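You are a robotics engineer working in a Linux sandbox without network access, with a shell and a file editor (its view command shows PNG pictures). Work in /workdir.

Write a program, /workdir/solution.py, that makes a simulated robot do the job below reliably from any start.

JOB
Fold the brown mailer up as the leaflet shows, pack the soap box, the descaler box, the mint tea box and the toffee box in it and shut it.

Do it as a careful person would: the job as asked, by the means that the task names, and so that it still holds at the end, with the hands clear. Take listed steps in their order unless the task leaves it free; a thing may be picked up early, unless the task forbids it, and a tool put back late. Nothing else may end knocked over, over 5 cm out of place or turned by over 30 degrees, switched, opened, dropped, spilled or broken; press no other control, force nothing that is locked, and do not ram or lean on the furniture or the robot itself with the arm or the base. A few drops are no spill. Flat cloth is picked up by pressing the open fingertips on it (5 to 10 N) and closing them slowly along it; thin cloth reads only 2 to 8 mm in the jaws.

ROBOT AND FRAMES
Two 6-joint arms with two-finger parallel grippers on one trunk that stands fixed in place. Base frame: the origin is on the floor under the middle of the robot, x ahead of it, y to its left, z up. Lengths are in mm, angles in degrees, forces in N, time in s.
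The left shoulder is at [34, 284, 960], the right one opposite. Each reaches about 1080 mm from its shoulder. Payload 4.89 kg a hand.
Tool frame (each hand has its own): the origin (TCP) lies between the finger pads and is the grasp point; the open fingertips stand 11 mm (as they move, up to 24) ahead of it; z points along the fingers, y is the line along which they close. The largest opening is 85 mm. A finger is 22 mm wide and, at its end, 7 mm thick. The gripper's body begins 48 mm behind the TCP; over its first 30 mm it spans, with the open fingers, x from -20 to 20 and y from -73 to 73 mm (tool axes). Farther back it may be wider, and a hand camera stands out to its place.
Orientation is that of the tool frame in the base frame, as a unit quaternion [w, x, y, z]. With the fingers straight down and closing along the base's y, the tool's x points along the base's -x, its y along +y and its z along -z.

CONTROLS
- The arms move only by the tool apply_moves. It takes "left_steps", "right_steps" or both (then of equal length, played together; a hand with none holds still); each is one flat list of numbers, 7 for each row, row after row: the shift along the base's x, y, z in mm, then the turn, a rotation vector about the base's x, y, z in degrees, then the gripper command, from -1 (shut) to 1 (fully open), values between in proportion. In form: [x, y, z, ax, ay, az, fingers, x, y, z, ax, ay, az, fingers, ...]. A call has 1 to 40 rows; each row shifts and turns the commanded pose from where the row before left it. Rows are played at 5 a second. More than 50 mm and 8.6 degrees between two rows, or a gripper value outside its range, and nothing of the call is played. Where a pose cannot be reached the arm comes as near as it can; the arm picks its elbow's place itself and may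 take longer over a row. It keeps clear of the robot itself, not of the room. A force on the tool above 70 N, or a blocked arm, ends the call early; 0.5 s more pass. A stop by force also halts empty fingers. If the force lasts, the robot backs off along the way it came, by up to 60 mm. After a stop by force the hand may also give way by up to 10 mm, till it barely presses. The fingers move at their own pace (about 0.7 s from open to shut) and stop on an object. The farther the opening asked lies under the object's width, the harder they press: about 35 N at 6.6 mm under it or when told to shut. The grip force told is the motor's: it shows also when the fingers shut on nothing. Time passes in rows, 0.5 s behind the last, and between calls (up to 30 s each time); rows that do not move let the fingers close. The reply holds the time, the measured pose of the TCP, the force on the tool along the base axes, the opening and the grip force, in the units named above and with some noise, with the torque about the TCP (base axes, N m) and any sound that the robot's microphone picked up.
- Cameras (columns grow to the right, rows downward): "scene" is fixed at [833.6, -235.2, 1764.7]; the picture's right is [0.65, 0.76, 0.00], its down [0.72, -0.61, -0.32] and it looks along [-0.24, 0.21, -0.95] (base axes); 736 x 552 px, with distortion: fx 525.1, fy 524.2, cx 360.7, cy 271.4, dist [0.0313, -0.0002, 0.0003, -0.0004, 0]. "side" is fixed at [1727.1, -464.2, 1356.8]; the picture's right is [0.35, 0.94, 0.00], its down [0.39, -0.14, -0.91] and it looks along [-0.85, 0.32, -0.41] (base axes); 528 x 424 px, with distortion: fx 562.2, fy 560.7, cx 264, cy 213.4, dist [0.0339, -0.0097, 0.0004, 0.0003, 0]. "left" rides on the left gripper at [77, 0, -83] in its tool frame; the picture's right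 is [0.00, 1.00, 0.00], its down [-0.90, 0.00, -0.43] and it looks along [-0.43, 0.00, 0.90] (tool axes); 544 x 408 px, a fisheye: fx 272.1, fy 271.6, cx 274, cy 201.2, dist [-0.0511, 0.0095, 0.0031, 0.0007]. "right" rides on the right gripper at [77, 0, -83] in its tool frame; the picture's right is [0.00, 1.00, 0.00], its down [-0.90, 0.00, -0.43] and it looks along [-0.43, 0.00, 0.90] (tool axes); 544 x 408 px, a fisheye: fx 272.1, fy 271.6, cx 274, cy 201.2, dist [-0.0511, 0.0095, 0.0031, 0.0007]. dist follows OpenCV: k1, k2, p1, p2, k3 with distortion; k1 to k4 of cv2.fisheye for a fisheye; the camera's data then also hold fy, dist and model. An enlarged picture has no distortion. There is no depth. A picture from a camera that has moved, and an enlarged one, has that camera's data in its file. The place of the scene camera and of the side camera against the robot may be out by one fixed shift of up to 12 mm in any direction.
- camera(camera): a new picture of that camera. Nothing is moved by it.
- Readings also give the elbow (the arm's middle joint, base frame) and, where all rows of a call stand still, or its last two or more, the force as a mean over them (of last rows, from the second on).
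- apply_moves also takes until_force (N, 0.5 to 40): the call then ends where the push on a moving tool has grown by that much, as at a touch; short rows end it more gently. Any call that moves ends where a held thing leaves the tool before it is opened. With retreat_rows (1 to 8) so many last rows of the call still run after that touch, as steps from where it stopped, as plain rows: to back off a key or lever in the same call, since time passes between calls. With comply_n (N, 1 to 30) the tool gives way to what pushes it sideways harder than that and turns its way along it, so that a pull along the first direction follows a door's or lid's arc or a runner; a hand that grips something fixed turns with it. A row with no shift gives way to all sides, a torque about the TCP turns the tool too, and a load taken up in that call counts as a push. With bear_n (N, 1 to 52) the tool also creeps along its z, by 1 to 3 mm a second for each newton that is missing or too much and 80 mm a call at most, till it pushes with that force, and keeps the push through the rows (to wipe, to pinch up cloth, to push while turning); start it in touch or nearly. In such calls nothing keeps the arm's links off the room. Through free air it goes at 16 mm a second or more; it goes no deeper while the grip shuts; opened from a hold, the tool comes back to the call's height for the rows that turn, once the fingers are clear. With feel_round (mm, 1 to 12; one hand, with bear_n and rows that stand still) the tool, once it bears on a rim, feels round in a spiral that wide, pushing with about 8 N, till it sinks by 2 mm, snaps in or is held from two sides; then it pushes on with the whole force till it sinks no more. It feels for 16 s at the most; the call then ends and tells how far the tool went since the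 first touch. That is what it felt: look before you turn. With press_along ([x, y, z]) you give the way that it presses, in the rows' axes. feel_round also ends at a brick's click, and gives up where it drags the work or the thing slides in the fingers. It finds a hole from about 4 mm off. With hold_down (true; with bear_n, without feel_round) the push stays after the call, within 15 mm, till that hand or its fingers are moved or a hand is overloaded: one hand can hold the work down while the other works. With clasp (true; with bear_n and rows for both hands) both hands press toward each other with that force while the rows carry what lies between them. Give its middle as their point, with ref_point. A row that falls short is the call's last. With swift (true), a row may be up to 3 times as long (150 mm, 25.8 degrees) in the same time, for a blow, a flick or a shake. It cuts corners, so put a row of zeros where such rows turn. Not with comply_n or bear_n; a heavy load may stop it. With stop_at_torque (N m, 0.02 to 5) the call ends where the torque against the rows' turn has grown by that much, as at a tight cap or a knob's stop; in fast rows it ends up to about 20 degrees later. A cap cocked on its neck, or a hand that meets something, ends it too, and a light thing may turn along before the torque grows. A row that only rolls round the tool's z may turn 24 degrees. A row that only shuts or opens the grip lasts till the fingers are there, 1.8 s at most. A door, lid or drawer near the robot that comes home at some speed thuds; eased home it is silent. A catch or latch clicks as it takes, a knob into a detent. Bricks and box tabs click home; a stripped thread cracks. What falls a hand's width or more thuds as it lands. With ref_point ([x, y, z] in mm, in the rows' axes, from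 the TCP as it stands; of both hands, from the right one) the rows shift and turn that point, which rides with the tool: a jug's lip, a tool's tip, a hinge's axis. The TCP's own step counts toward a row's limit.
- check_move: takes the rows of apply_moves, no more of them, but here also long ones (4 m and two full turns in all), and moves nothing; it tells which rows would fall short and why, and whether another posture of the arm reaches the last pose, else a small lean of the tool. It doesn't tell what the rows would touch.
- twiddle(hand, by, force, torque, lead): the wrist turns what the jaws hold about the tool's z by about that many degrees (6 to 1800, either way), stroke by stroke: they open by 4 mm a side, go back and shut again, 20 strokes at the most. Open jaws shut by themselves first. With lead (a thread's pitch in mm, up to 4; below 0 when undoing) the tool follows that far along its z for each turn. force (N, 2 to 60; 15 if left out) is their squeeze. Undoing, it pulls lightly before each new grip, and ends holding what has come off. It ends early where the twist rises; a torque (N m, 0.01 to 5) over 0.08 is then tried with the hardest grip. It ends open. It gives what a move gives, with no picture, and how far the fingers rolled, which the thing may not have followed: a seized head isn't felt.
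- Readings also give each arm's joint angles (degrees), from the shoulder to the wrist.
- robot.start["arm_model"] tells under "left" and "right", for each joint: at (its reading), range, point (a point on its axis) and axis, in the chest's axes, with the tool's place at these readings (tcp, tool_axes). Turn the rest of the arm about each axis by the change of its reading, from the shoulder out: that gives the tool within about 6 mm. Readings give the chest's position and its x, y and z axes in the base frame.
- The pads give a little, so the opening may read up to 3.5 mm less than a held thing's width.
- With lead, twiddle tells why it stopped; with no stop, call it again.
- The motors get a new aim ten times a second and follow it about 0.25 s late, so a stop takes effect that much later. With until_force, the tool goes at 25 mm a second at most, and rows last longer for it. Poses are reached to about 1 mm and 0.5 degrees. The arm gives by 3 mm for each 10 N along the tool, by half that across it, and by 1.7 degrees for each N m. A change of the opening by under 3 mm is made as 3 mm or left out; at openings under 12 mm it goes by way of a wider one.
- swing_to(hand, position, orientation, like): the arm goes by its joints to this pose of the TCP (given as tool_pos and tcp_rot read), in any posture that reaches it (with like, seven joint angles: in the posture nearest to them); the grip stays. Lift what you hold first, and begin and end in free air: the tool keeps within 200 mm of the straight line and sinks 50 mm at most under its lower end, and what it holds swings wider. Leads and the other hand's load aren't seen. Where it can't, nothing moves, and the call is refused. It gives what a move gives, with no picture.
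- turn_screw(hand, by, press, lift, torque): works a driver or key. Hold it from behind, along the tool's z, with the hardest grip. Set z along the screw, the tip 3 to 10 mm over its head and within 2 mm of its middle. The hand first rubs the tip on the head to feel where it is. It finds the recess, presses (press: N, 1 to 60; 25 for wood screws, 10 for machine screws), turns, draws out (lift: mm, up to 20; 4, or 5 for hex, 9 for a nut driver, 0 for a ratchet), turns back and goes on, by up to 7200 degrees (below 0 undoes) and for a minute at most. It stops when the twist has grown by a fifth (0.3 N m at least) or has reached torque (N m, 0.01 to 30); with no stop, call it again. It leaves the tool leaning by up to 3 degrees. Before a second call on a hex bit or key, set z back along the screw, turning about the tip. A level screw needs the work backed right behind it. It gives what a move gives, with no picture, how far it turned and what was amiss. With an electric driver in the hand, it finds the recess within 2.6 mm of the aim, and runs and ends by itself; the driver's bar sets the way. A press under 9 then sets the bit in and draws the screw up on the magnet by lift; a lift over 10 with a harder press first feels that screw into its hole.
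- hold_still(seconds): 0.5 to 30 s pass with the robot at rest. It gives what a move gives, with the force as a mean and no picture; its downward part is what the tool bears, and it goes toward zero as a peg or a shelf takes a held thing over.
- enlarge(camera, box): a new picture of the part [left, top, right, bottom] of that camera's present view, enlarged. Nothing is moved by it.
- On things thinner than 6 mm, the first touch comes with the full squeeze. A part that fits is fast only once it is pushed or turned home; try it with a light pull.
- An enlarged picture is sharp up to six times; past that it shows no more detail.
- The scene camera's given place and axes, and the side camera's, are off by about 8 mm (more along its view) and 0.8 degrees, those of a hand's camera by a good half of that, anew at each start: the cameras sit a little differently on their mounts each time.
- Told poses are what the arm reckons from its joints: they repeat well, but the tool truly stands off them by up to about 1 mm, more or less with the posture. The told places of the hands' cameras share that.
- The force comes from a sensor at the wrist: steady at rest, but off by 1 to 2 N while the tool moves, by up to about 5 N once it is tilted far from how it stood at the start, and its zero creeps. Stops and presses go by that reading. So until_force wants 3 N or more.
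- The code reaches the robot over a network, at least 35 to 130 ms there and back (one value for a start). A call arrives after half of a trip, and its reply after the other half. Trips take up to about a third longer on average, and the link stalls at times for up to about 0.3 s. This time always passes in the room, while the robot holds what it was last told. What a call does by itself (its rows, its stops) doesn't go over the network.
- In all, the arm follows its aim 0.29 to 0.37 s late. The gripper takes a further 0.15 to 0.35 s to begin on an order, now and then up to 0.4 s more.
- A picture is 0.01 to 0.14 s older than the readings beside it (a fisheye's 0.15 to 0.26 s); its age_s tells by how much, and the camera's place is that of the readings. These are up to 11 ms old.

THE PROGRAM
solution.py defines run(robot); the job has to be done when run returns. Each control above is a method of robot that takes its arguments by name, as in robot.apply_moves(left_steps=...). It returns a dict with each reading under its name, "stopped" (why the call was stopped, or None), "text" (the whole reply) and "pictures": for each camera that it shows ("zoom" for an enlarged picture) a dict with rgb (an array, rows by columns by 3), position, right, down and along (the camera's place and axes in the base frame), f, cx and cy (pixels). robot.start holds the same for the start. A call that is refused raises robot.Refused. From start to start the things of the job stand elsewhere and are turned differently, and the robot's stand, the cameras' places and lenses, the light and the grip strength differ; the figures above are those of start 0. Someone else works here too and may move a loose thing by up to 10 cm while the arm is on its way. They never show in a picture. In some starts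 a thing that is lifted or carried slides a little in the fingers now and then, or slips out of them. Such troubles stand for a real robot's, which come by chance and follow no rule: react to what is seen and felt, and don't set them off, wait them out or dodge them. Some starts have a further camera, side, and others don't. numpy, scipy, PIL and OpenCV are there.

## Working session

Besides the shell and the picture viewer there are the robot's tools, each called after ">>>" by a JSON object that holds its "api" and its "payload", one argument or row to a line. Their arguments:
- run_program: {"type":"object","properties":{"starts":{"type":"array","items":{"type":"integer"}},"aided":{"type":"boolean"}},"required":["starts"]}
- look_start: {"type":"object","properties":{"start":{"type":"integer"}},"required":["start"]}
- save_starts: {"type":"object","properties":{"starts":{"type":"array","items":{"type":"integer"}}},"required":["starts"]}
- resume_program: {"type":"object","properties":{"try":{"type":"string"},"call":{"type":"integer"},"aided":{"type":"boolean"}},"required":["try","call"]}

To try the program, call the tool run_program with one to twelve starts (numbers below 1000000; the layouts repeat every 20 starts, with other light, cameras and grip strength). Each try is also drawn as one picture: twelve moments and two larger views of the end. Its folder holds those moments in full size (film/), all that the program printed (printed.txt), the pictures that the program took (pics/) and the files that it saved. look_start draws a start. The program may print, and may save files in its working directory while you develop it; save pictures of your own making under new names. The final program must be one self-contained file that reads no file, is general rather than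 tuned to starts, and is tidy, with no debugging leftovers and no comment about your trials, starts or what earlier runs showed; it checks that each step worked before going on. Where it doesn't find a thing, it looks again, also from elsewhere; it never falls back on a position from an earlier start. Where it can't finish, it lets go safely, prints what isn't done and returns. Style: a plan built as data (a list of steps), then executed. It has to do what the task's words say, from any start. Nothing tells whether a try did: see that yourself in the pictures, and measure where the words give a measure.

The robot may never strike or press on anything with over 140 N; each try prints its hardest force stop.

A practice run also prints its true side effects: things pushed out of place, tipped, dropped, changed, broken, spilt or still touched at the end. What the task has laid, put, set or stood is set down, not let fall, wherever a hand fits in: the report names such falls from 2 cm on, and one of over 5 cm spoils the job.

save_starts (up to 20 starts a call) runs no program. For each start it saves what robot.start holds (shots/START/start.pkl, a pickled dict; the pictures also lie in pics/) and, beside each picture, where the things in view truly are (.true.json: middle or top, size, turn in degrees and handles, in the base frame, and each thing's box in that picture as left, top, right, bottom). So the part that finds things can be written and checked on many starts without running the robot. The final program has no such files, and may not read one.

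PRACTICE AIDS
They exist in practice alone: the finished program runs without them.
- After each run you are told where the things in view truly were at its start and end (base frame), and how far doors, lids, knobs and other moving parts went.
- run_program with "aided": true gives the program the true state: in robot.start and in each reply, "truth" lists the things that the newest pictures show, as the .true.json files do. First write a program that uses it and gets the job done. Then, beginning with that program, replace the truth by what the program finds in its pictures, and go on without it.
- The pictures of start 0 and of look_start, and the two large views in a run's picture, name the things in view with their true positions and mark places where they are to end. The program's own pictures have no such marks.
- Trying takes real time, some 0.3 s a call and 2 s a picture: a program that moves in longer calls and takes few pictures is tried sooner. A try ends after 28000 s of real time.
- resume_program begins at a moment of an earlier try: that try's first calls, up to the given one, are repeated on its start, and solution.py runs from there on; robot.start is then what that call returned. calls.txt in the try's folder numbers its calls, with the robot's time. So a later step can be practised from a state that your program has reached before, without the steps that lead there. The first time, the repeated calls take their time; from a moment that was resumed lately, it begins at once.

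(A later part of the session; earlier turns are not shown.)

>>> {"api": "run_program", "payload": {
  "starts": [80,82,83,84,86,87,91,92,93,94,96,99],
  "aided": true
}}

```text
start 80: the program ran to its end; ended at 874 s after 493 calls; force stops 0; side effects: none; picture: runs/051_start80/film.png
truly, at the start (base frame, mm): brown mailer middle [632.0, -95.0, 741.0], turned -5.0 degrees; soap box middle [433.0, 116.0, 749.0], turned 87.0 degrees; brown mailer inside top [632.0, -91.0, 743.0], turned -5.0 degrees; descaler box middle [303.0, 104.0, 748.0], turned 34.0 degrees; mint tea box middle [987.0, -96.0, 749.0], turned 14.0 degrees; toffee box middle [829.0, 18.0, 748.0], turned -130.0 degrees; leaflet middle [562.0, 314.0, 873.0], turned 5.0 degrees; brown mailer left lid wing middle [540.0, 93.0, 741.0], turned to 0.0 degrees (shut 90.0, open 0.0); brown mailer front wall middle [623.0, -184.0, 741.0], turned to 0.0 degrees (shut 90.0, open 0.0); brown mailer tuck flap middle [657.0, 166.0, 741.0], turned to -0.0 degrees (shut 90.0, open 0.0); brown mailer right front ear middle [744.0, -194.0, 741.0], turned to -0.0 degrees (shut 90.0, open 0.0); brown mailer lid middle [649.0, 82.0, 741.0], turned to -0.0 degrees (shut 90.0, open 0.0); brown mailer left back ear middle [519.0, 4.0, 741.0], turned to 0.0 degrees (shut 90.0, open 0.0); brown mailer left front ear middle [503.0, -171.0, 741.0], turned to -0.0 degrees (shut 90.0, open 0.0); brown mailer back wall middle [640.0, -6.0, 741.0], turned to -0.0 degrees (shut 90.0, open 0.0); brown mailer right outer wall middle [760.0, -107.0, 741.0], turned to -0.0 degrees (shut 90.0, open 0.0)
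truly, at the end (base frame, mm): brown mailer middle [597.0, -134.0, 741.0], turned -89.0 degrees; soap box middle [630.0, -91.0, 752.0], turned -91.0 degrees; brown mailer inside top [601.0, -134.0, 743.0], turned -89.0 degrees; descaler box middle [625.0, -172.0, 751.0], turned -88.0 degrees; mint tea box middle [575.0, -94.0, 752.0], turned 90.0 degrees; toffee box middle [577.0, -173.0, 751.0], turned 91.0 degrees; leaflet middle [562.0, 314.0, 873.0], turned 5.0 degrees
truly, parts that move: brown mailer left lid wing turns from 90 (shut) to 0 (open) degrees: 0 at the start, 0 to 158.6 on the way, 93.8 at the end; brown mailer front wall turns from 90 (shut) to 0 (open) degrees: 0 at the start, 0 to 143.2 on the way, 89.6 at the end; brown mailer tuck flap turns from 90 (shut) to 0 (open) degrees: -0 at the start, -0 to 115.3 on the way, 89.1 at the end; brown mailer right front ear turns from 90 (shut) to 0 (open) degrees: -0 at the start, -19.1 to 156.9 on the way, 89.5 at the end; brown mailer lid turns from 90 (shut) to 0 (open) degrees: -0 at the start, -33.1 to 90.5 on the way, 90.5 at the end; brown mailer left back ear turns from 90 (shut) to 0 (open) degrees: 0 at the start, -22.9 to 149 on the way, 89.5 at the end; brown mailer left front ear turns from 90 (shut) to 0 (open) degrees: -0 at the start, -19.1 to 153.5 on the way, 89.5 at the end; brown mailer back wall turns from 90 (shut) to 0 (open) degrees: -0 at the start, -0 to 146.1 on the way, 90 at the end
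The mailer is folded, packed and shut.

start 82: the program ran to its end; ended at 902 s after 507 calls; force stops 0; side effects: none; picture: runs/051_start82/film.png
truly, at the start (base frame, mm): brown mailer middle [677.0, -83.0, 741.0], turned -25.0 degrees; soap box middle [389.0, -51.0, 749.0], turned -74.0 degrees; brown mailer inside top [679.0, -79.0, 743.0], turned -25.0 degrees; descaler box middle [517.0, 174.0, 748.0], turned 91.0 degrees; mint tea box middle [931.0, 152.0, 749.0], turned 114.0 degrees; toffee box middle [1010.0, -46.0, 748.0], turned -139.0 degrees; brown mailer front wall middle [639.0, -163.0, 741.0], turned to 0.0 degrees (shut 90.0, open 0.0); leaflet middle [613.0, 376.0, 873.0], turned 6.0 degrees; brown mailer right front ear middle [749.0, -214.0, 741.0], turned to -0.0 degrees (shut 90.0, open 0.0); brown mailer left front ear middle [530.0, -111.0, 741.0], turned to -0.0 degrees (shut 90.0, open 0.0); brown mailer right outer wall middle [793.0, -138.0, 741.0], turned to -0.0 degrees (shut 90.0, open 0.0); brown mailer right wall top middle [824.0, -152.0, 741.0], turned to 0.0 degrees (shut 90.0, open 0.0); brown mailer right inner wall middle [854.0, -166.0, 741.0], turned to 0.0 degrees (shut 90.0, open 0.0); brown mailer left lid wing middle [654.0, 125.0, 741.0], turned to 0.0 degrees (shut 90.0, open 0.0); brown mailer left outer wall middle [560.0, -28.0, 741.0], turned to -0.0 degrees (shut 90.0, open 0.0); brown mailer back wall middle [715.0, -2.0, 741.0], turned to -0.0 degrees (shut 90.0, open 0.0)
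truly, at the end (base frame, mm): brown mailer middle [598.0, -87.0, 741.0], turned -90.0 degrees; soap box middle [627.0, -47.0, 752.0], turned -91.0 degrees; brown mailer inside top [602.0, -87.0, 743.0], turned -90.0 degrees; descaler box middle [624.0, -128.0, 751.0], turned -90.0 degrees; mint tea box middle [576.0, -46.0, 752.0], turned -90.0 degrees; toffee box middle [578.0, -126.0, 751.0], turned 90.0 degrees; leaflet middle [613.0, 376.0, 873.0], turned 6.0 degrees
truly, parts that move: brown mailer front wall turns from 90 (shut) to 0 (open) degrees: 0 at the start, 0 to 144.9 on the way, 89.4 at the end; brown mailer right front ear turns from 90 (shut) to 0 (open) degrees: -0 at the start, -23.8 to 153.2 on the way, 89.5 at the end; brown mailer left front ear turns from 90 (shut) to 0 (open) degrees: -0 at the start, -23.8 to 153.6 on the way, 89.5 at the end; brown mailer right outer wall turns from 90 (shut) to 0 (open) degrees: -0 at the start, -2 to 90.4 on the way, 89.5 at the end; brown mailer right wall top turns from 90 (shut) to 0 (open) degrees: 0 at the start, 0 to 98.3 on the way, 90.7 at the end; brown mailer right inner wall turns from 90 (shut) to 0 (open) degrees: 0 at the start, 0 to 109.9 on the way, 88.6 at the end; brown mailer left lid wing turns from 90 (shut) to 0 (open) degrees: 0 at the start, 0 to 160.9 on the way, 95.3 at the end; brown mailer left outer wall turns from 90 (shut) to 0 (open) degrees: -0 at the start, -0.2 to 90.4 on the way, 89.6 at the end
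The mailer is folded, packed and shut.

start 83: the program ran to its end; ended at 904 s after 495 calls; force stops 0; side effects: none; picture: runs/051_start83/film.png
truly, at the start (base frame, mm): brown mailer middle [595.0, -172.0, 741.0], turned -37.0 degrees; soap box middle [335.0, -166.0, 749.0], turned 28.0 degrees; brown mailer inside top [597.0, -169.0, 743.0], turned -37.0 degrees; descaler box middle [294.0, -24.0, 748.0], turned 70.0 degrees; mint tea box middle [878.0, -154.0, 749.0], turned 161.0 degrees; toffee box middle [941.0, -2.0, 748.0], turned 81.0 degrees; leaflet middle [631.0, 262.0, 873.0], turned 9.0 degrees; brown mailer left lid wing middle [614.0, 36.0, 741.0], turned to 0.0 degrees (shut 90.0, open 0.0); brown mailer left back ear middle [551.0, -29.0, 741.0], turned to 0.0 degrees (shut 90.0, open 0.0); brown mailer right front ear middle [639.0, -315.0, 741.0], turned to -0.0 degrees (shut 90.0, open 0.0); brown mailer right inner wall middle [752.0, -289.0, 741.0], turned to 0.0 degrees (shut 90.0, open 0.0); brown mailer right wall top middle [726.0, -270.0, 741.0], turned to 0.0 degrees (shut 90.0, open 0.0); brown mailer right outer wall middle [698.0, -249.0, 741.0], turned to -0.0 degrees (shut 90.0, open 0.0); brown mailer left inner wall middle [438.0, -55.0, 741.0], turned to 0.0 degrees (shut 90.0, open 0.0); brown mailer left wall top middle [464.0, -75.0, 741.0], turned to 0.0 degrees (shut 90.0, open 0.0); brown mailer lid middle [701.0, -30.0, 741.0], turned to -0.0 degrees (shut 90.0, open 0.0)
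truly, at the end (base frame, mm): brown mailer middle [595.0, -188.0, 741.0], turned -91.0 degrees; soap box middle [622.0, -148.0, 752.0], turned -92.0 degrees; brown mailer inside top [599.0, -188.0, 743.0], turned -91.0 degrees; descaler box middle [620.0, -229.0, 751.0], turned -91.0 degrees; mint tea box middle [572.0, -148.0, 752.0], turned 89.0 degrees; toffee box middle [572.0, -227.0, 751.0], turned -91.0 degrees; brown mailer right wall top middle [594.0, -284.0, 803.0], turned to 90.1 degrees (shut 90.0, open 0.0); brown mailer right front ear middle [561.0, -283.0, 771.0], turned to 89.5 degrees (shut 90.0, open 0.0)
truly, parts that move: brown mailer left lid wing turns from 90 (shut) to 0 (open) degrees: 0 at the start, 0 to 160.3 on the way, 94.9 at the end; brown mailer left back ear turns from 90 (shut) to 0 (open) degrees: 0 at the start, -24.8 to 150.9 on the way, 89.8 at the end; brown mailer right front ear turns from 90 (shut) to 0 (open) degrees: -0 at the start, -21.5 to 151.2 on the way, 89.5 at the end; brown mailer right inner wall turns from 90 (shut) to 0 (open) degrees: 0 at the start, 0 to 109.1 on the way, 89.3 at the end; brown mailer right wall top turns from 90 (shut) to 0 (open) degrees: 0 at the start, 0 to 98.3 on the way, 90.1 at the end; brown mailer right outer wall turns from 90 (shut) to 0 (open) degrees: -0 at the start, -2 to 90.4 on the way, 89.5 at the end; brown mailer left inner wall turns from 90 (shut) to 0 (open) degrees: 0 at the start, 0 to 109.3 on the way, 86.8 at the end; brown mailer left wall top turns from 90 (shut) to 0 (open) degrees: 0 at the start, -0.9 to 98.6 on the way, 92.5 at the end
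Trying to put the mint tea box ready: the mint tea box is not to be seen as expected
The mailer is folded, packed and shut.

start 84: the program ran to its end; ended at 1160 s after 640 calls; force stops 0; side effects: welcome on the floor; welcome sweets on the floor; picture: runs/051_start84/film.png
truly, at the start (base frame, mm): brown mailer middle [694.0, -76.0, 741.0], turned 14.0 degrees; soap box middle [371.0, -41.0, 749.0], turned -128.0 degrees; brown mailer inside top [693.0, -72.0, 743.0], turned 14.0 degrees; descaler box middle [467.0, 12.0, 748.0], turned -18.0 degrees; mint tea box middle [889.0, 85.0, 749.0], turned -74.0 degrees; toffee box middle [986.0, 129.0, 748.0], turned -45.0 degrees; leaflet middle [645.0, 394.0, 873.0], turned -2.0 degrees; brown mailer left front ear middle [598.0, -191.0, 741.0], turned to -0.0 degrees (shut 90.0, open 0.0); brown mailer left outer wall middle [569.0, -107.0, 741.0], turned to -0.0 degrees (shut 90.0, open 0.0); brown mailer left wall top middle [536.0, -115.0, 741.0], turned to 0.0 degrees (shut 90.0, open 0.0); brown mailer front wall middle [716.0, -162.0, 741.0], turned to 0.0 degrees (shut 90.0, open 0.0); brown mailer tuck flap middle [631.0, 178.0, 741.0], turned to -0.0 degrees (shut 90.0, open 0.0); brown mailer left inner wall middle [504.0, -123.0, 741.0], turned to 0.0 degrees (shut 90.0, open 0.0); brown mailer left back ear middle [555.0, -19.0, 741.0], turned to 0.0 degrees (shut 90.0, open 0.0); brown mailer lid middle [652.0, 96.0, 741.0], turned to -0.0 degrees (shut 90.0, open 0.0); brown mailer right lid wing middle [758.0, 124.0, 741.0], turned to 0.0 degrees (shut 90.0, open 0.0)
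truly, at the end (base frame, mm): brown mailer middle [701.0, -215.0, 100.0], turned 157.0 degrees; soap box middle [774.0, -222.0, 105.0], turned -53.0 degrees; brown mailer inside top [704.0, -212.0, 100.0], turned 157.0 degrees; descaler box middle [748.0, -203.0, 43.0], turned -10.0 degrees; mint tea box middle [730.0, -252.0, 34.0], turned 163.0 degrees; toffee box middle [775.0, -343.0, 8.0], turned -94.0 degrees; leaflet middle [645.0, 394.0, 873.0], turned -2.0 degrees
truly, parts that move: brown mailer left front ear turns from 90 (shut) to 0 (open) degrees: -0 at the start, -22.2 to 153.2 on the way, 89.5 at the end; brown mailer left outer wall turns from 90 (shut) to 0 (open) degrees: -0 at the start, -0.1 to 90.4 on the way, 90.4 at the end; brown mailer left wall top turns from 90 (shut) to 0 (open) degrees: 0 at the start, -0.9 to 98.5 on the way, 90.4 at the end; brown mailer front wall turns from 90 (shut) to 0 (open) degrees: 0 at the start, 0 to 144.4 on the way, 89.2 at the end; brown mailer tuck flap turns from 90 (shut) to 0 (open) degrees: -0 at the start, -116.2 to 115.6 on the way, -67 at the end; brown mailer left inner wall turns from 90 (shut) to 0 (open) degrees: 0 at the start, 0 to 109.2 on the way, 88.9 at the end; brown mailer left back ear turns from 90 (shut) to 0 (open) degrees: 0 at the start, -22.7 to 150.5 on the way, 90 at the end; brown mailer lid turns from 90 (shut) to 0 (open) degrees: -0 at the start, -35 to 91.5 on the way, 63 at the end
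Trying to roll the right inner wall over and lock it: the side wall is not in the jaws
Trying to pack the descaler box: the descaler box is not in the jaws
Trying to pack the descaler box: the descaler box is not to be seen as expected
Trying to shut the lid: the lid has sprung open
Trying to shut the lid: the mailer is nowhere to be seen
Trying to shut the lid: the mailer is nowhere to be seen
Trying to shut the lid: the mailer is nowhere to be seen
Not done: shut the lid; draw the hands back

start 86: the program ran to its end; ended at 1099 s after 620 calls; force stops 0; side effects: welcome on the floor; welcome tea on the floor; picture: runs/051_start86/film.png
truly, at the start (base frame, mm): brown mailer middle [732.0, 11.0, 741.0], turned 53.0 degrees; soap box middle [382.0, -87.0, 749.0], turned 98.0 degrees; brown mailer inside top [729.0, 14.0, 743.0], turned 53.0 degrees; descaler box middle [421.0, 19.0, 748.0], turned 146.0 degrees; mint tea box middle [898.0, 256.0, 749.0], turned -147.0 degrees; toffee box middle [996.0, 49.0, 748.0], turned 28.0 degrees; leaflet middle [590.0, 382.0, 873.0], turned 5.0 degrees; brown mailer right lid wing middle [656.0, 206.0, 741.0], turned to 0.0 degrees (shut 90.0, open 0.0); brown mailer left inner wall middle [614.0, -145.0, 741.0], turned to 0.0 degrees (shut 90.0, open 0.0); brown mailer left front ear middle [730.0, -139.0, 741.0], turned to -0.0 degrees (shut 90.0, open 0.0); brown mailer left wall top middle [634.0, -119.0, 741.0], turned to 0.0 degrees (shut 90.0, open 0.0); brown mailer right back ear middle [735.0, 161.0, 741.0], turned to 0.0 degrees (shut 90.0, open 0.0); brown mailer left outer wall middle [655.0, -92.0, 741.0], turned to -0.0 degrees (shut 90.0, open 0.0); brown mailer tuck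 flap middle [524.0, 169.0, 741.0], turned to -0.0 degrees (shut 90.0, open 0.0); brown mailer lid middle [591.0, 118.0, 741.0], turned to -0.0 degrees (shut 90.0, open 0.0); brown mailer right inner wall middle [851.0, 168.0, 741.0], turned to 0.0 degrees (shut 90.0, open 0.0)
truly, at the end (base frame, mm): brown mailer middle [682.0, -230.0, 100.0], turned -38.0 degrees; soap box middle [760.0, -313.0, 58.0], turned 93.0 degrees; brown mailer inside top [685.0, -227.0, 100.0], turned -38.0 degrees; descaler box middle [728.0, -221.0, 40.0], turned -36.0 degrees; mint tea box middle [770.0, -379.0, 22.0], turned -77.0 degrees; toffee box middle [740.0, -277.0, 22.0], turned -171.0 degrees; leaflet middle [581.0, 398.0, 873.0], turned 3.0 degrees
truly, parts that move: brown mailer right lid wing turns from 90 (shut) to 0 (open) degrees: 0 at the start, 0 to 157.8 on the way, 92.2 at the end; brown mailer left inner wall turns from 90 (shut) to 0 (open) degrees: 0 at the start, 0 to 109.5 on the way, 90 at the end; brown mailer left front ear turns from 90 (shut) to 0 (open) degrees: -0 at the start, -20.8 to 153.5 on the way, 89.5 at the end; brown mailer left wall top turns from 90 (shut) to 0 (open) degrees: 0 at the start, -0.9 to 98 on the way, 89.4 at the end; brown mailer right back ear turns from 90 (shut) to 0 (open) degrees: 0 at the start, -21.5 to 147.7 on the way, 89.5 at the end; brown mailer left outer wall turns from 90 (shut) to 0 (open) degrees: -0 at the start, -0.3 to 90.4 on the way, 89.5 at the end; brown mailer tuck flap turns from 90 (shut) to 0 (open) degrees: -0 at the start, -110.4 to 114.3 on the way, -60.8 at the end; brown mailer lid turns from 90 (shut) to 0 (open) degrees: -0 at the start, -32.6 to 91.5 on the way, 60.7 at the end
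Trying to shut the lid: something keeps the lid from shutting
Trying to shut the lid: the lid has sprung open
Trying to shut the lid: the mailer is nowhere to be seen
Trying to shut the lid: the mailer is nowhere to be seen
Not done: shut the lid; draw the hands back

start 87: the program ran to its end; ended at 963 s after 525 calls; force stops 0; side effects: none; picture: runs/051_start87/film.png
truly, at the start (base frame, mm): brown mailer middle [616.0, -46.0, 741.0], turned -32.0 degrees; soap box middle [304.0, -139.0, 749.0], turned -83.0 degrees; brown mailer inside top [618.0, -43.0, 743.0], turned -32.0 degrees; descaler box middle [352.0, 91.0, 748.0], turned 107.0 degrees; mint tea box middle [994.0, -119.0, 749.0], turned 145.0 degrees; toffee box middle [951.0, 16.0, 748.0], turned -163.0 degrees; leaflet middle [586.0, 322.0, 873.0], turned 4.0 degrees; brown mailer left lid wing middle [618.0, 163.0, 741.0], turned to 0.0 degrees (shut 90.0, open 0.0); brown mailer lid middle [710.0, 105.0, 741.0], turned to -0.0 degrees (shut 90.0, open 0.0); brown mailer tuck flap middle [755.0, 176.0, 741.0], turned to -0.0 degrees (shut 90.0, open 0.0); brown mailer left back ear middle [560.0, 93.0, 741.0], turned to 0.0 degrees (shut 90.0, open 0.0); brown mailer back wall middle [664.0, 30.0, 741.0], turned to -0.0 degrees (shut 90.0, open 0.0); brown mailer right front ear middle [673.0, -185.0, 741.0], turned to -0.0 degrees (shut 90.0, open 0.0); brown mailer left outer wall middle [507.0, 22.0, 741.0], turned to -0.0 degrees (shut 90.0, open 0.0); brown mailer left wall top middle [478.0, 40.0, 741.0], turned to 0.0 degrees (shut 90.0, open 0.0); brown mailer left inner wall middle [450.0, 58.0, 741.0], turned to 0.0 degrees (shut 90.0, open 0.0)
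truly, at the end (base frame, mm): brown mailer middle [598.0, -132.0, 741.0], turned -89.0 degrees; soap box middle [626.0, -88.0, 752.0], turned 90.0 degrees; brown mailer inside top [602.0, -131.0, 743.0], turned -89.0 degrees; descaler box middle [628.0, -170.0, 751.0], turned -89.0 degrees; mint tea box middle [576.0, -90.0, 752.0], turned 90.0 degrees; toffee box middle [577.0, -171.0, 751.0], turned -89.0 degrees; leaflet middle [586.0, 322.0, 873.0], turned 4.0 degrees
truly, parts that move: brown mailer left lid wing turns from 90 (shut) to 0 (open) degrees: 0 at the start, 0 to 160.5 on the way, 95 at the end; brown mailer lid turns from 90 (shut) to 0 (open) degrees: -0 at the start, -34.8 to 89.9 on the way, 89.9 at the end; brown mailer tuck flap turns from 90 (shut) to 0 (open) degrees: -0 at the start, -0 to 116.4 on the way, 89.7 at the end; brown mailer left back ear turns from 90 (shut) to 0 (open) degrees: 0 at the start, -19.2 to 149.6 on the way, 89.6 at the end; brown mailer back wall turns from 90 (shut) to 0 (open) degrees: -0 at the start, -0 to 144.6 on the way, 90.4 at the end; brown mailer right front ear turns from 90 (shut) to 0 (open) degrees: -0 at the start, -22.2 to 156.3 on the way, 89.5 at the end; brown mailer left outer wall turns from 90 (shut) to 0 (open) degrees: -0 at the start, -0.5 to 90.4 on the way, 89.5 at the end; brown mailer left wall top turns from 90 (shut) to 0 (open) degrees: 0 at the start, -0.9 to 98.2 on the way, 88.2 at the end
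The mailer is folded, packed and shut.

start 91: the program ran to its end; ended at 974 s after 545 calls; force stops 0; side effects: none; picture: runs/051_start91/film.png
truly, at the start (base frame, mm): brown mailer middle [679.0, 73.0, 741.0], turned 149.0 degrees; soap box middle [381.0, -16.0, 749.0], turned -126.0 degrees; brown mailer inside top [677.0, 70.0, 743.0], turned 149.0 degrees; descaler box middle [379.0, 102.0, 748.0], turned 139.0 degrees; mint tea box middle [1063.0, -136.0, 749.0], turned 2.0 degrees; toffee box middle [965.0, -43.0, 748.0], turned -50.0 degrees; brown mailer tuck flap middle [543.0, -150.0, 741.0], turned to -0.0 degrees (shut 90.0, open 0.0); brown mailer left lid wing middle [680.0, -136.0, 741.0], turned to 0.0 degrees (shut 90.0, open 0.0); leaflet middle [769.0, 327.0, 873.0], turned -3.0 degrees; brown mailer lid middle [587.0, -78.0, 741.0], turned to -0.0 degrees (shut 90.0, open 0.0); brown mailer right front ear middle [621.0, 212.0, 741.0], turned to -0.0 degrees (shut 90.0, open 0.0); brown mailer right wall top middle [540.0, 158.0, 741.0], turned to 0.0 degrees (shut 90.0, open 0.0); brown mailer right inner wall middle [511.0, 175.0, 741.0], turned to 0.0 degrees (shut 90.0, open 0.0); brown mailer left back ear middle [737.0, -65.0, 741.0], turned to 0.0 degrees (shut 90.0, open 0.0); brown mailer right outer wall middle [569.0, 140.0, 741.0], turned to -0.0 degrees (shut 90.0, open 0.0); brown mailer back wall middle [632.0, -3.0, 741.0], turned to -0.0 degrees (shut 90.0, open 0.0)
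truly, at the end (base frame, mm): brown mailer middle [597.0, -133.0, 741.0], turned -90.0 degrees; soap box middle [624.0, -90.0, 752.0], turned 89.0 degrees; brown mailer inside top [601.0, -133.0, 743.0], turned -90.0 degrees; descaler box middle [625.0, -172.0, 751.0], turned 90.0 degrees; mint tea box middle [573.0, -91.0, 752.0], turned -90.0 degrees; toffee box middle [575.0, -171.0, 751.0], turned -90.0 degrees
truly, parts that move: brown mailer tuck flap turns from 90 (shut) to 0 (open) degrees: -0 at the start, -0.7 to 115.5 on the way, 89.6 at the end; brown mailer left lid wing turns from 90 (shut) to 0 (open) degrees: 0 at the start, 0 to 159.9 on the way, 94.6 at the end; brown mailer lid turns from 90 (shut) to 0 (open) degrees: -0 at the start, -33.9 to 90.1 on the way, 90 at the end; brown mailer right front ear turns from 90 (shut) to 0 (open) degrees: -0 at the start, -23.7 to 155.6 on the way, 89.5 at the end; brown mailer right wall top turns from 90 (shut) to 0 (open) degrees: 0 at the start, 0 to 98.9 on the way, 88.3 at the end; brown mailer right inner wall turns from 90 (shut) to 0 (open) degrees: 0 at the start, 0 to 109.6 on the way, 91 at the end; brown mailer left back ear turns from 90 (shut) to 0 (open) degrees: 0 at the start, -17.5 to 150 on the way, 89.5 at the end; brown mailer right outer wall turns from 90 (shut) to 0 (open) degrees: -0 at the start, -2 to 90.4 on the way, 89.5 at the end
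Trying to put the mint tea box ready: the mint tea box is not to be seen as expected
The mailer is folded, packed and shut.

start 92: the program ran to its end; ended at 909 s after 493 calls; force stops 0; side effects: none; picture: runs/051_start92/film.png
truly, at the start (base frame, mm): brown mailer middle [659.0, -203.0, 741.0], turned -27.0 degrees; soap box middle [313.0, 8.0, 749.0], turned -77.0 degrees; brown mailer inside top [661.0, -200.0, 743.0], turned -27.0 degrees; descaler box middle [293.0, -137.0, 748.0], turned 121.0 degrees; mint tea box middle [929.0, -19.0, 749.0], turned 152.0 degrees; toffee box middle [933.0, 82.0, 748.0], turned -172.0 degrees; leaflet middle [702.0, 233.0, 873.0], turned -1.0 degrees; brown mailer right front ear middle [728.0, -336.0, 741.0], turned to -0.0 degrees (shut 90.0, open 0.0); brown mailer left lid wing middle [641.0, 5.0, 741.0], turned to 0.0 degrees (shut 90.0, open 0.0); brown mailer front wall middle [619.0, -283.0, 741.0], turned to 0.0 degrees (shut 90.0, open 0.0); brown mailer right outer wall middle [774.0, -261.0, 741.0], turned to -0.0 degrees (shut 90.0, open 0.0); brown mailer right wall top middle [805.0, -276.0, 741.0], turned to 0.0 degrees (shut 90.0, open 0.0); brown mailer left back ear middle [590.0, -70.0, 741.0], turned to 0.0 degrees (shut 90.0, open 0.0); brown mailer right inner wall middle [834.0, -291.0, 741.0], turned to 0.0 degrees (shut 90.0, open 0.0); brown mailer tuck flap middle [776.0, 31.0, 741.0], turned to -0.0 degrees (shut 90.0, open 0.0); brown mailer left inner wall middle [483.0, -116.0, 741.0], turned to 0.0 degrees (shut 90.0, open 0.0)
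truly, at the end (base frame, mm): brown mailer middle [594.0, -231.0, 741.0], turned -92.0 degrees; soap box middle [623.0, -190.0, 752.0], turned 88.0 degrees; brown mailer inside top [598.0, -231.0, 743.0], turned -92.0 degrees; descaler box middle [620.0, -271.0, 751.0], turned -92.0 degrees; mint tea box middle [570.0, -189.0, 752.0], turned -92.0 degrees; toffee box middle [571.0, -269.0, 751.0], turned 88.0 degrees; brown mailer right wall top middle [591.0, -326.0, 803.0], turned to 87.6 degrees (shut 90.0, open 0.0); brown mailer right front ear middle [558.0, -325.0, 771.0], turned to 89.5 degrees (shut 90.0, open 0.0); brown mailer right outer wall middle [591.0, -330.0, 772.0], turned to 89.5 degrees (shut 90.0, open 0.0); brown mailer right lid wing middle [591.0, -317.0, 779.0], turned to 92.9 degrees (shut 90.0, open 0.0); brown mailer right inner wall middle [591.0, -323.0, 773.0], turned to 91.7 degrees (shut 90.0, open 0.0)
truly, parts that move: brown mailer right front ear turns from 90 (shut) to 0 (open) degrees: -0 at the start, -22.8 to 152.7 on the way, 89.5 at the end; brown mailer left lid wing turns from 90 (shut) to 0 (open) degrees: 0 at the start, 0 to 160.3 on the way, 94.8 at the end; brown mailer front wall turns from 90 (shut) to 0 (open) degrees: 0 at the start, 0 to 144.6 on the way, 89.2 at the end; brown mailer right outer wall turns from 90 (shut) to 0 (open) degrees: -0 at the start, -2 to 90.4 on the way, 89.5 at the end; brown mailer right wall top turns from 90 (shut) to 0 (open) degrees: 0 at the start, 0 to 98.3 on the way, 87.6 at the end; brown mailer left back ear turns from 90 (shut) to 0 (open) degrees: 0 at the start, -22.4 to 150.9 on the way, 89.5 at the end; brown mailer right inner wall turns from 90 (shut) to 0 (open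) degrees: 0 at the start, 0 to 109.6 on the way, 91.7 at the end; brown mailer tuck flap turns from 90 (shut) to 0 (open) degrees: -0 at the start, -0.4 to 114.7 on the way, 89.5 at the end
The mailer is folded, packed and shut.

start 93: the program ran to its end; ended at 884 s after 496 calls; force stops 0; side effects: none; picture: runs/051_start93/film.png
truly, at the start (base frame, mm): brown mailer middle [676.0, -103.0, 741.0], turned -20.0 degrees; soap box middle [392.0, -59.0, 749.0], turned -102.0 degrees; brown mailer inside top [677.0, -99.0, 743.0], turned -20.0 degrees; descaler box middle [414.0, -180.0, 748.0], turned -129.0 degrees; mint tea box middle [989.0, 121.0, 749.0], turned -117.0 degrees; toffee box middle [956.0, -44.0, 748.0], turned -145.0 degrees; leaflet middle [760.0, 319.0, 873.0], turned -7.0 degrees; brown mailer left lid wing middle [633.0, 102.0, 741.0], turned to 0.0 degrees (shut 90.0, open 0.0); brown mailer tuck flap middle [764.0, 144.0, 741.0], turned to -0.0 degrees (shut 90.0, open 0.0); brown mailer right front ear middle [760.0, -227.0, 741.0], turned to -0.0 degrees (shut 90.0, open 0.0); brown mailer front wall middle [646.0, -187.0, 741.0], turned to 0.0 degrees (shut 90.0, open 0.0); brown mailer left back ear middle [591.0, 21.0, 741.0], turned to 0.0 degrees (shut 90.0, open 0.0); brown mailer lid middle [735.0, 64.0, 741.0], turned to -0.0 degrees (shut 90.0, open 0.0); brown mailer right outer wall middle [797.0, -146.0, 741.0], turned to -0.0 degrees (shut 90.0, open 0.0); brown mailer left front ear middle [532.0, -145.0, 741.0], turned to -0.0 degrees (shut 90.0, open 0.0); brown mailer right wall top middle [829.0, -157.0, 741.0], turned to 0.0 degrees (shut 90.0, open 0.0)
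truly, at the end (base frame, mm): brown mailer middle [596.0, -140.0, 741.0], turned -92.0 degrees; soap box middle [625.0, -99.0, 752.0], turned 87.0 degrees; brown mailer inside top [600.0, -140.0, 743.0], turned -92.0 degrees; descaler box middle [620.0, -180.0, 751.0], turned 88.0 degrees; mint tea box middle [576.0, -98.0, 752.0], turned 88.0 degrees; toffee box middle [574.0, -178.0, 751.0], turned 88.0 degrees
truly, parts that move: brown mailer left lid wing turns from 90 (shut) to 0 (open) degrees: 0 at the start, 0 to 161.7 on the way, 95.6 at the end; brown mailer tuck flap turns from 90 (shut) to 0 (open) degrees: -0 at the start, -0.3 to 115.5 on the way, 89.7 at the end; brown mailer right front ear turns from 90 (shut) to 0 (open) degrees: -0 at the start, -21.6 to 150.3 on the way, 89.5 at the end; brown mailer front wall turns from 90 (shut) to 0 (open) degrees: 0 at the start, 0 to 144.1 on the way, 89.4 at the end; brown mailer left back ear turns from 90 (shut) to 0 (open) degrees: 0 at the start, -23.9 to 147.7 on the way, 89.6 at the end; brown mailer lid turns from 90 (shut) to 0 (open) degrees: -0 at the start, -33.2 to 90 on the way, 89.9 at the end; brown mailer right outer wall turns from 90 (shut) to 0 (open) degrees: -0 at the start, -2 to 90.4 on the way, 89.5 at the end; brown mailer left front ear turns from 90 (shut) to 0 (open) degrees: -0 at the start, -21.6 to 154.7 on the way, 89.5 at the end
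The mailer is folded, packed and shut.

start 94: the program ran to its end; ended at 1118 s after 636 calls; force stops 0; side effects: none; picture: runs/051_start94/film.png
truly, at the start (base frame, mm): brown mailer middle [649.0, -125.0, 741.0], turned -12.0 degrees; soap box middle [326.0, 112.0, 749.0], turned 175.0 degrees; brown mailer inside top [650.0, -121.0, 743.0], turned -12.0 degrees; descaler box middle [515.0, 133.0, 748.0], turned 95.0 degrees; mint tea box middle [979.0, -124.0, 749.0], turned 102.0 degrees; toffee box middle [940.0, 43.0, 748.0], turned 25.0 degrees; leaflet middle [582.0, 340.0, 873.0], turned 0.0 degrees; brown mailer left front ear middle [512.0, -186.0, 741.0], turned to -0.0 degrees (shut 90.0, open 0.0); brown mailer front wall middle [630.0, -212.0, 741.0], turned to 0.0 degrees (shut 90.0, open 0.0); brown mailer left outer wall middle [523.0, -98.0, 741.0], turned to -0.0 degrees (shut 90.0, open 0.0); brown mailer left wall top middle [490.0, -91.0, 741.0], turned to 0.0 degrees (shut 90.0, open 0.0); brown mailer left inner wall middle [457.0, -84.0, 741.0], turned to 0.0 degrees (shut 90.0, open 0.0); brown mailer left back ear middle [549.0, -14.0, 741.0], turned to 0.0 degrees (shut 90.0, open 0.0); brown mailer tuck flap middle [704.0, 131.0, 741.0], turned to -0.0 degrees (shut 90.0, open 0.0); brown mailer back wall middle [668.0, -37.0, 741.0], turned to -0.0 degrees (shut 90.0, open 0.0); brown mailer right front ear middle [749.0, -237.0, 741.0], turned to -0.0 degrees (shut 90.0, open 0.0)
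truly, at the end (base frame, mm): brown mailer middle [755.0, -90.0, 741.0], turned -64.0 degrees; soap box middle [779.0, -58.0, 752.0], turned 115.0 degrees; brown mailer inside top [759.0, -88.0, 743.0], turned -64.0 degrees; descaler box middle [800.0, -125.0, 751.0], turned -69.0 degrees; mint tea box middle [729.0, -77.0, 752.0], turned -81.0 degrees; toffee box middle [755.0, -147.0, 751.0], turned -73.0 degrees; leaflet middle [582.0, 340.0, 873.0], turned 0.0 degrees
truly, parts that move: brown mailer left front ear turns from 90 (shut) to 0 (open) degrees: -0 at the start, -21.4 to 153 on the way, 89.5 at the end; brown mailer front wall turns from 90 (shut) to 0 (open) degrees: 0 at the start, 0 to 144 on the way, 90.8 at the end; brown mailer left outer wall turns from 90 (shut) to 0 (open) degrees: -0 at the start, -0.1 to 90.4 on the way, 89.6 at the end; brown mailer left wall top turns from 90 (shut) to 0 (open) degrees: 0 at the start, -0.8 to 98.8 on the way, 89.7 at the end; brown mailer left inner wall turns from 90 (shut) to 0 (open) degrees: 0 at the start, 0 to 109.6 on the way, 89.7 at the end; brown mailer left back ear turns from 90 (shut) to 0 (open) degrees: 0 at the start, -22.1 to 146.9 on the way, 89.5 at the end; brown mailer tuck flap turns from 90 (shut) to 0 (open) degrees: -0 at the start, -58.9 to 115.5 on the way, -4 at the end; brown mailer back wall turns from 90 (shut) to 0 (open) degrees: -0 at the start, -0 to 145.7 on the way, 91 at the end
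Trying to shut the lid: the lid has sprung open
Trying to shut the lid: the lid has sprung open
Trying to shut the lid: there is no room for the arms
Trying to shut the lid: something keeps the lid from shutting
Not done: shut the lid; draw the hands back

start 96: the program ran to its end; ended at 951 s after 505 calls; force stops 0; side effects: none; picture: runs/051_start96/film.png
truly, at the start (base frame, mm): brown mailer middle [628.0, -80.0, 741.0], turned -2.0 degrees; soap box middle [338.0, -109.0, 749.0], turned 53.0 degrees; brown mailer inside top [628.0, -76.0, 743.0], turned -2.0 degrees; descaler box middle [402.0, 107.0, 748.0], turned -167.0 degrees; mint tea box middle [937.0, -102.0, 749.0], turned -131.0 degrees; toffee box middle [902.0, 95.0, 748.0], turned 140.0 degrees; leaflet middle [682.0, 317.0, 873.0], turned -6.0 degrees; brown mailer tuck flap middle [636.0, 182.0, 741.0], turned to -0.0 degrees (shut 90.0, open 0.0); brown mailer left front ear middle [504.0, -164.0, 741.0], turned to -0.0 degrees (shut 90.0, open 0.0); brown mailer lid middle [633.0, 98.0, 741.0], turned to -0.0 degrees (shut 90.0, open 0.0); brown mailer right lid wing middle [743.0, 95.0, 741.0], turned to 0.0 degrees (shut 90.0, open 0.0); brown mailer front wall middle [625.0, -169.0, 741.0], turned to 0.0 degrees (shut 90.0, open 0.0); brown mailer left lid wing middle [524.0, 102.0, 741.0], turned to 0.0 degrees (shut 90.0, open 0.0); brown mailer left outer wall middle [499.0, -76.0, 741.0], turned to -0.0 degrees (shut 90.0, open 0.0); brown mailer left wall top middle [465.0, -75.0, 741.0], turned to 0.0 degrees (shut 90.0, open 0.0); brown mailer left inner wall middle [432.0, -74.0, 741.0], turned to 0.0 degrees (shut 90.0, open 0.0)
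truly, at the end (base frame, mm): brown mailer middle [596.0, -135.0, 741.0], turned -91.0 degrees; soap box middle [626.0, -92.0, 752.0], turned -92.0 degrees; brown mailer inside top [600.0, -135.0, 743.0], turned -91.0 degrees; descaler box middle [623.0, -174.0, 751.0], turned 90.0 degrees; mint tea box middle [575.0, -93.0, 752.0], turned 89.0 degrees; toffee box middle [575.0, -172.0, 751.0], turned -91.0 degrees
truly, parts that move: brown mailer tuck flap turns from 90 (shut) to 0 (open) degrees: -0 at the start, -0 to 115.9 on the way, 89.6 at the end; brown mailer left front ear turns from 90 (shut) to 0 (open) degrees: -0 at the start, -20.7 to 152.9 on the way, 89.5 at the end; brown mailer lid turns from 90 (shut) to 0 (open) degrees: -0 at the start, -33.8 to 90.1 on the way, 90 at the end; brown mailer right lid wing turns from 90 (shut) to 0 (open) degrees: 0 at the start, 0 to 158 on the way, 93 at the end; brown mailer front wall turns from 90 (shut) to 0 (open) degrees: 0 at the start, 0 to 143.9 on the way, 89.4 at the end; brown mailer left lid wing turns from 90 (shut) to 0 (open) degrees: 0 at the start, 0 to 160.3 on the way, 94.7 at the end; brown mailer left outer wall turns from 90 (shut) to 0 (open) degrees: -0 at the start, -0.1 to 90.4 on the way, 89.6 at the end; brown mailer left wall top turns from 90 (shut) to 0 (open) degrees: 0 at the start, -0.9 to 98.8 on the way, 92.7 at the end
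The mailer is folded, packed and shut.

start 99: the program ran to its end; ended at 884 s after 497 calls; force stops 0; side effects: none; picture: runs/051_start99/film.png
truly, at the start (base frame, mm): brown mailer middle [645.0, -119.0, 741.0], turned 12.0 degrees; soap box middle [316.0, 80.0, 749.0], turned -73.0 degrees; brown mailer inside top [644.0, -115.0, 743.0], turned 12.0 degrees; descaler box middle [357.0, -54.0, 748.0], turned 99.0 degrees; mint tea box middle [950.0, -151.0, 749.0], turned -103.0 degrees; toffee box middle [827.0, 97.0, 748.0], turned -163.0 degrees; leaflet middle [654.0, 291.0, 873.0], turned -1.0 degrees; brown mailer left front ear middle [544.0, -230.0, 741.0], turned to -0.0 degrees (shut 90.0, open 0.0); brown mailer left outer wall middle [519.0, -146.0, 741.0], turned to -0.0 degrees (shut 90.0, open 0.0); brown mailer front wall middle [663.0, -207.0, 741.0], turned to 0.0 degrees (shut 90.0, open 0.0); brown mailer left wall top middle [486.0, -153.0, 741.0], turned to 0.0 degrees (shut 90.0, open 0.0); brown mailer left inner wall middle [453.0, -159.0, 741.0], turned to 0.0 degrees (shut 90.0, open 0.0); brown mailer tuck flap middle [591.0, 137.0, 741.0], turned to -0.0 degrees (shut 90.0, open 0.0); brown mailer lid middle [609.0, 54.0, 741.0], turned to -0.0 degrees (shut 90.0, open 0.0); brown mailer left lid wing middle [501.0, 33.0, 741.0], turned to 0.0 degrees (shut 90.0, open 0.0); brown mailer left back ear middle [508.0, -58.0, 741.0], turned to 0.0 degrees (shut 90.0, open 0.0)
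truly, at the end (base frame, mm): brown mailer middle [595.0, -182.0, 741.0], turned -90.0 degrees; soap box middle [623.0, -140.0, 752.0], turned 90.0 degrees; brown mailer inside top [599.0, -182.0, 743.0], turned -90.0 degrees; descaler box middle [623.0, -221.0, 751.0], turned -90.0 degrees; mint tea box middle [572.0, -142.0, 752.0], turned 90.0 degrees; toffee box middle [576.0, -221.0, 751.0], turned 91.0 degrees
truly, parts that move: brown mailer left front ear turns from 90 (shut) to 0 (open) degrees: -0 at the start, -22.5 to 155.5 on the way, 89.5 at the end; brown mailer left outer wall turns from 90 (shut) to 0 (open) degrees: -0 at the start, -0.5 to 90.4 on the way, 89.6 at the end; brown mailer front wall turns from 90 (shut) to 0 (open) degrees: 0 at the start, 0 to 144.5 on the way, 89.4 at the end; brown mailer left wall top turns from 90 (shut) to 0 (open) degrees: 0 at the start, -0.9 to 98.8 on the way, 93 at the end; brown mailer left inner wall turns from 90 (shut) to 0 (open) degrees: 0 at the start, 0 to 109.8 on the way, 86.3 at the end; brown mailer tuck flap turns from 90 (shut) to 0 (open) degrees: -0 at the start, -0 to 115.2 on the way, 89.6 at the end; brown mailer lid turns from 90 (shut) to 0 (open) degrees: -0 at the start, -32.9 to 90 on the way, 90 at the end; brown mailer left lid wing turns from 90 (shut) to 0 (open) degrees: 0 at the start, 0 to 159.5 on the way, 94.1 at the end
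The mailer is folded, packed and shut.
```

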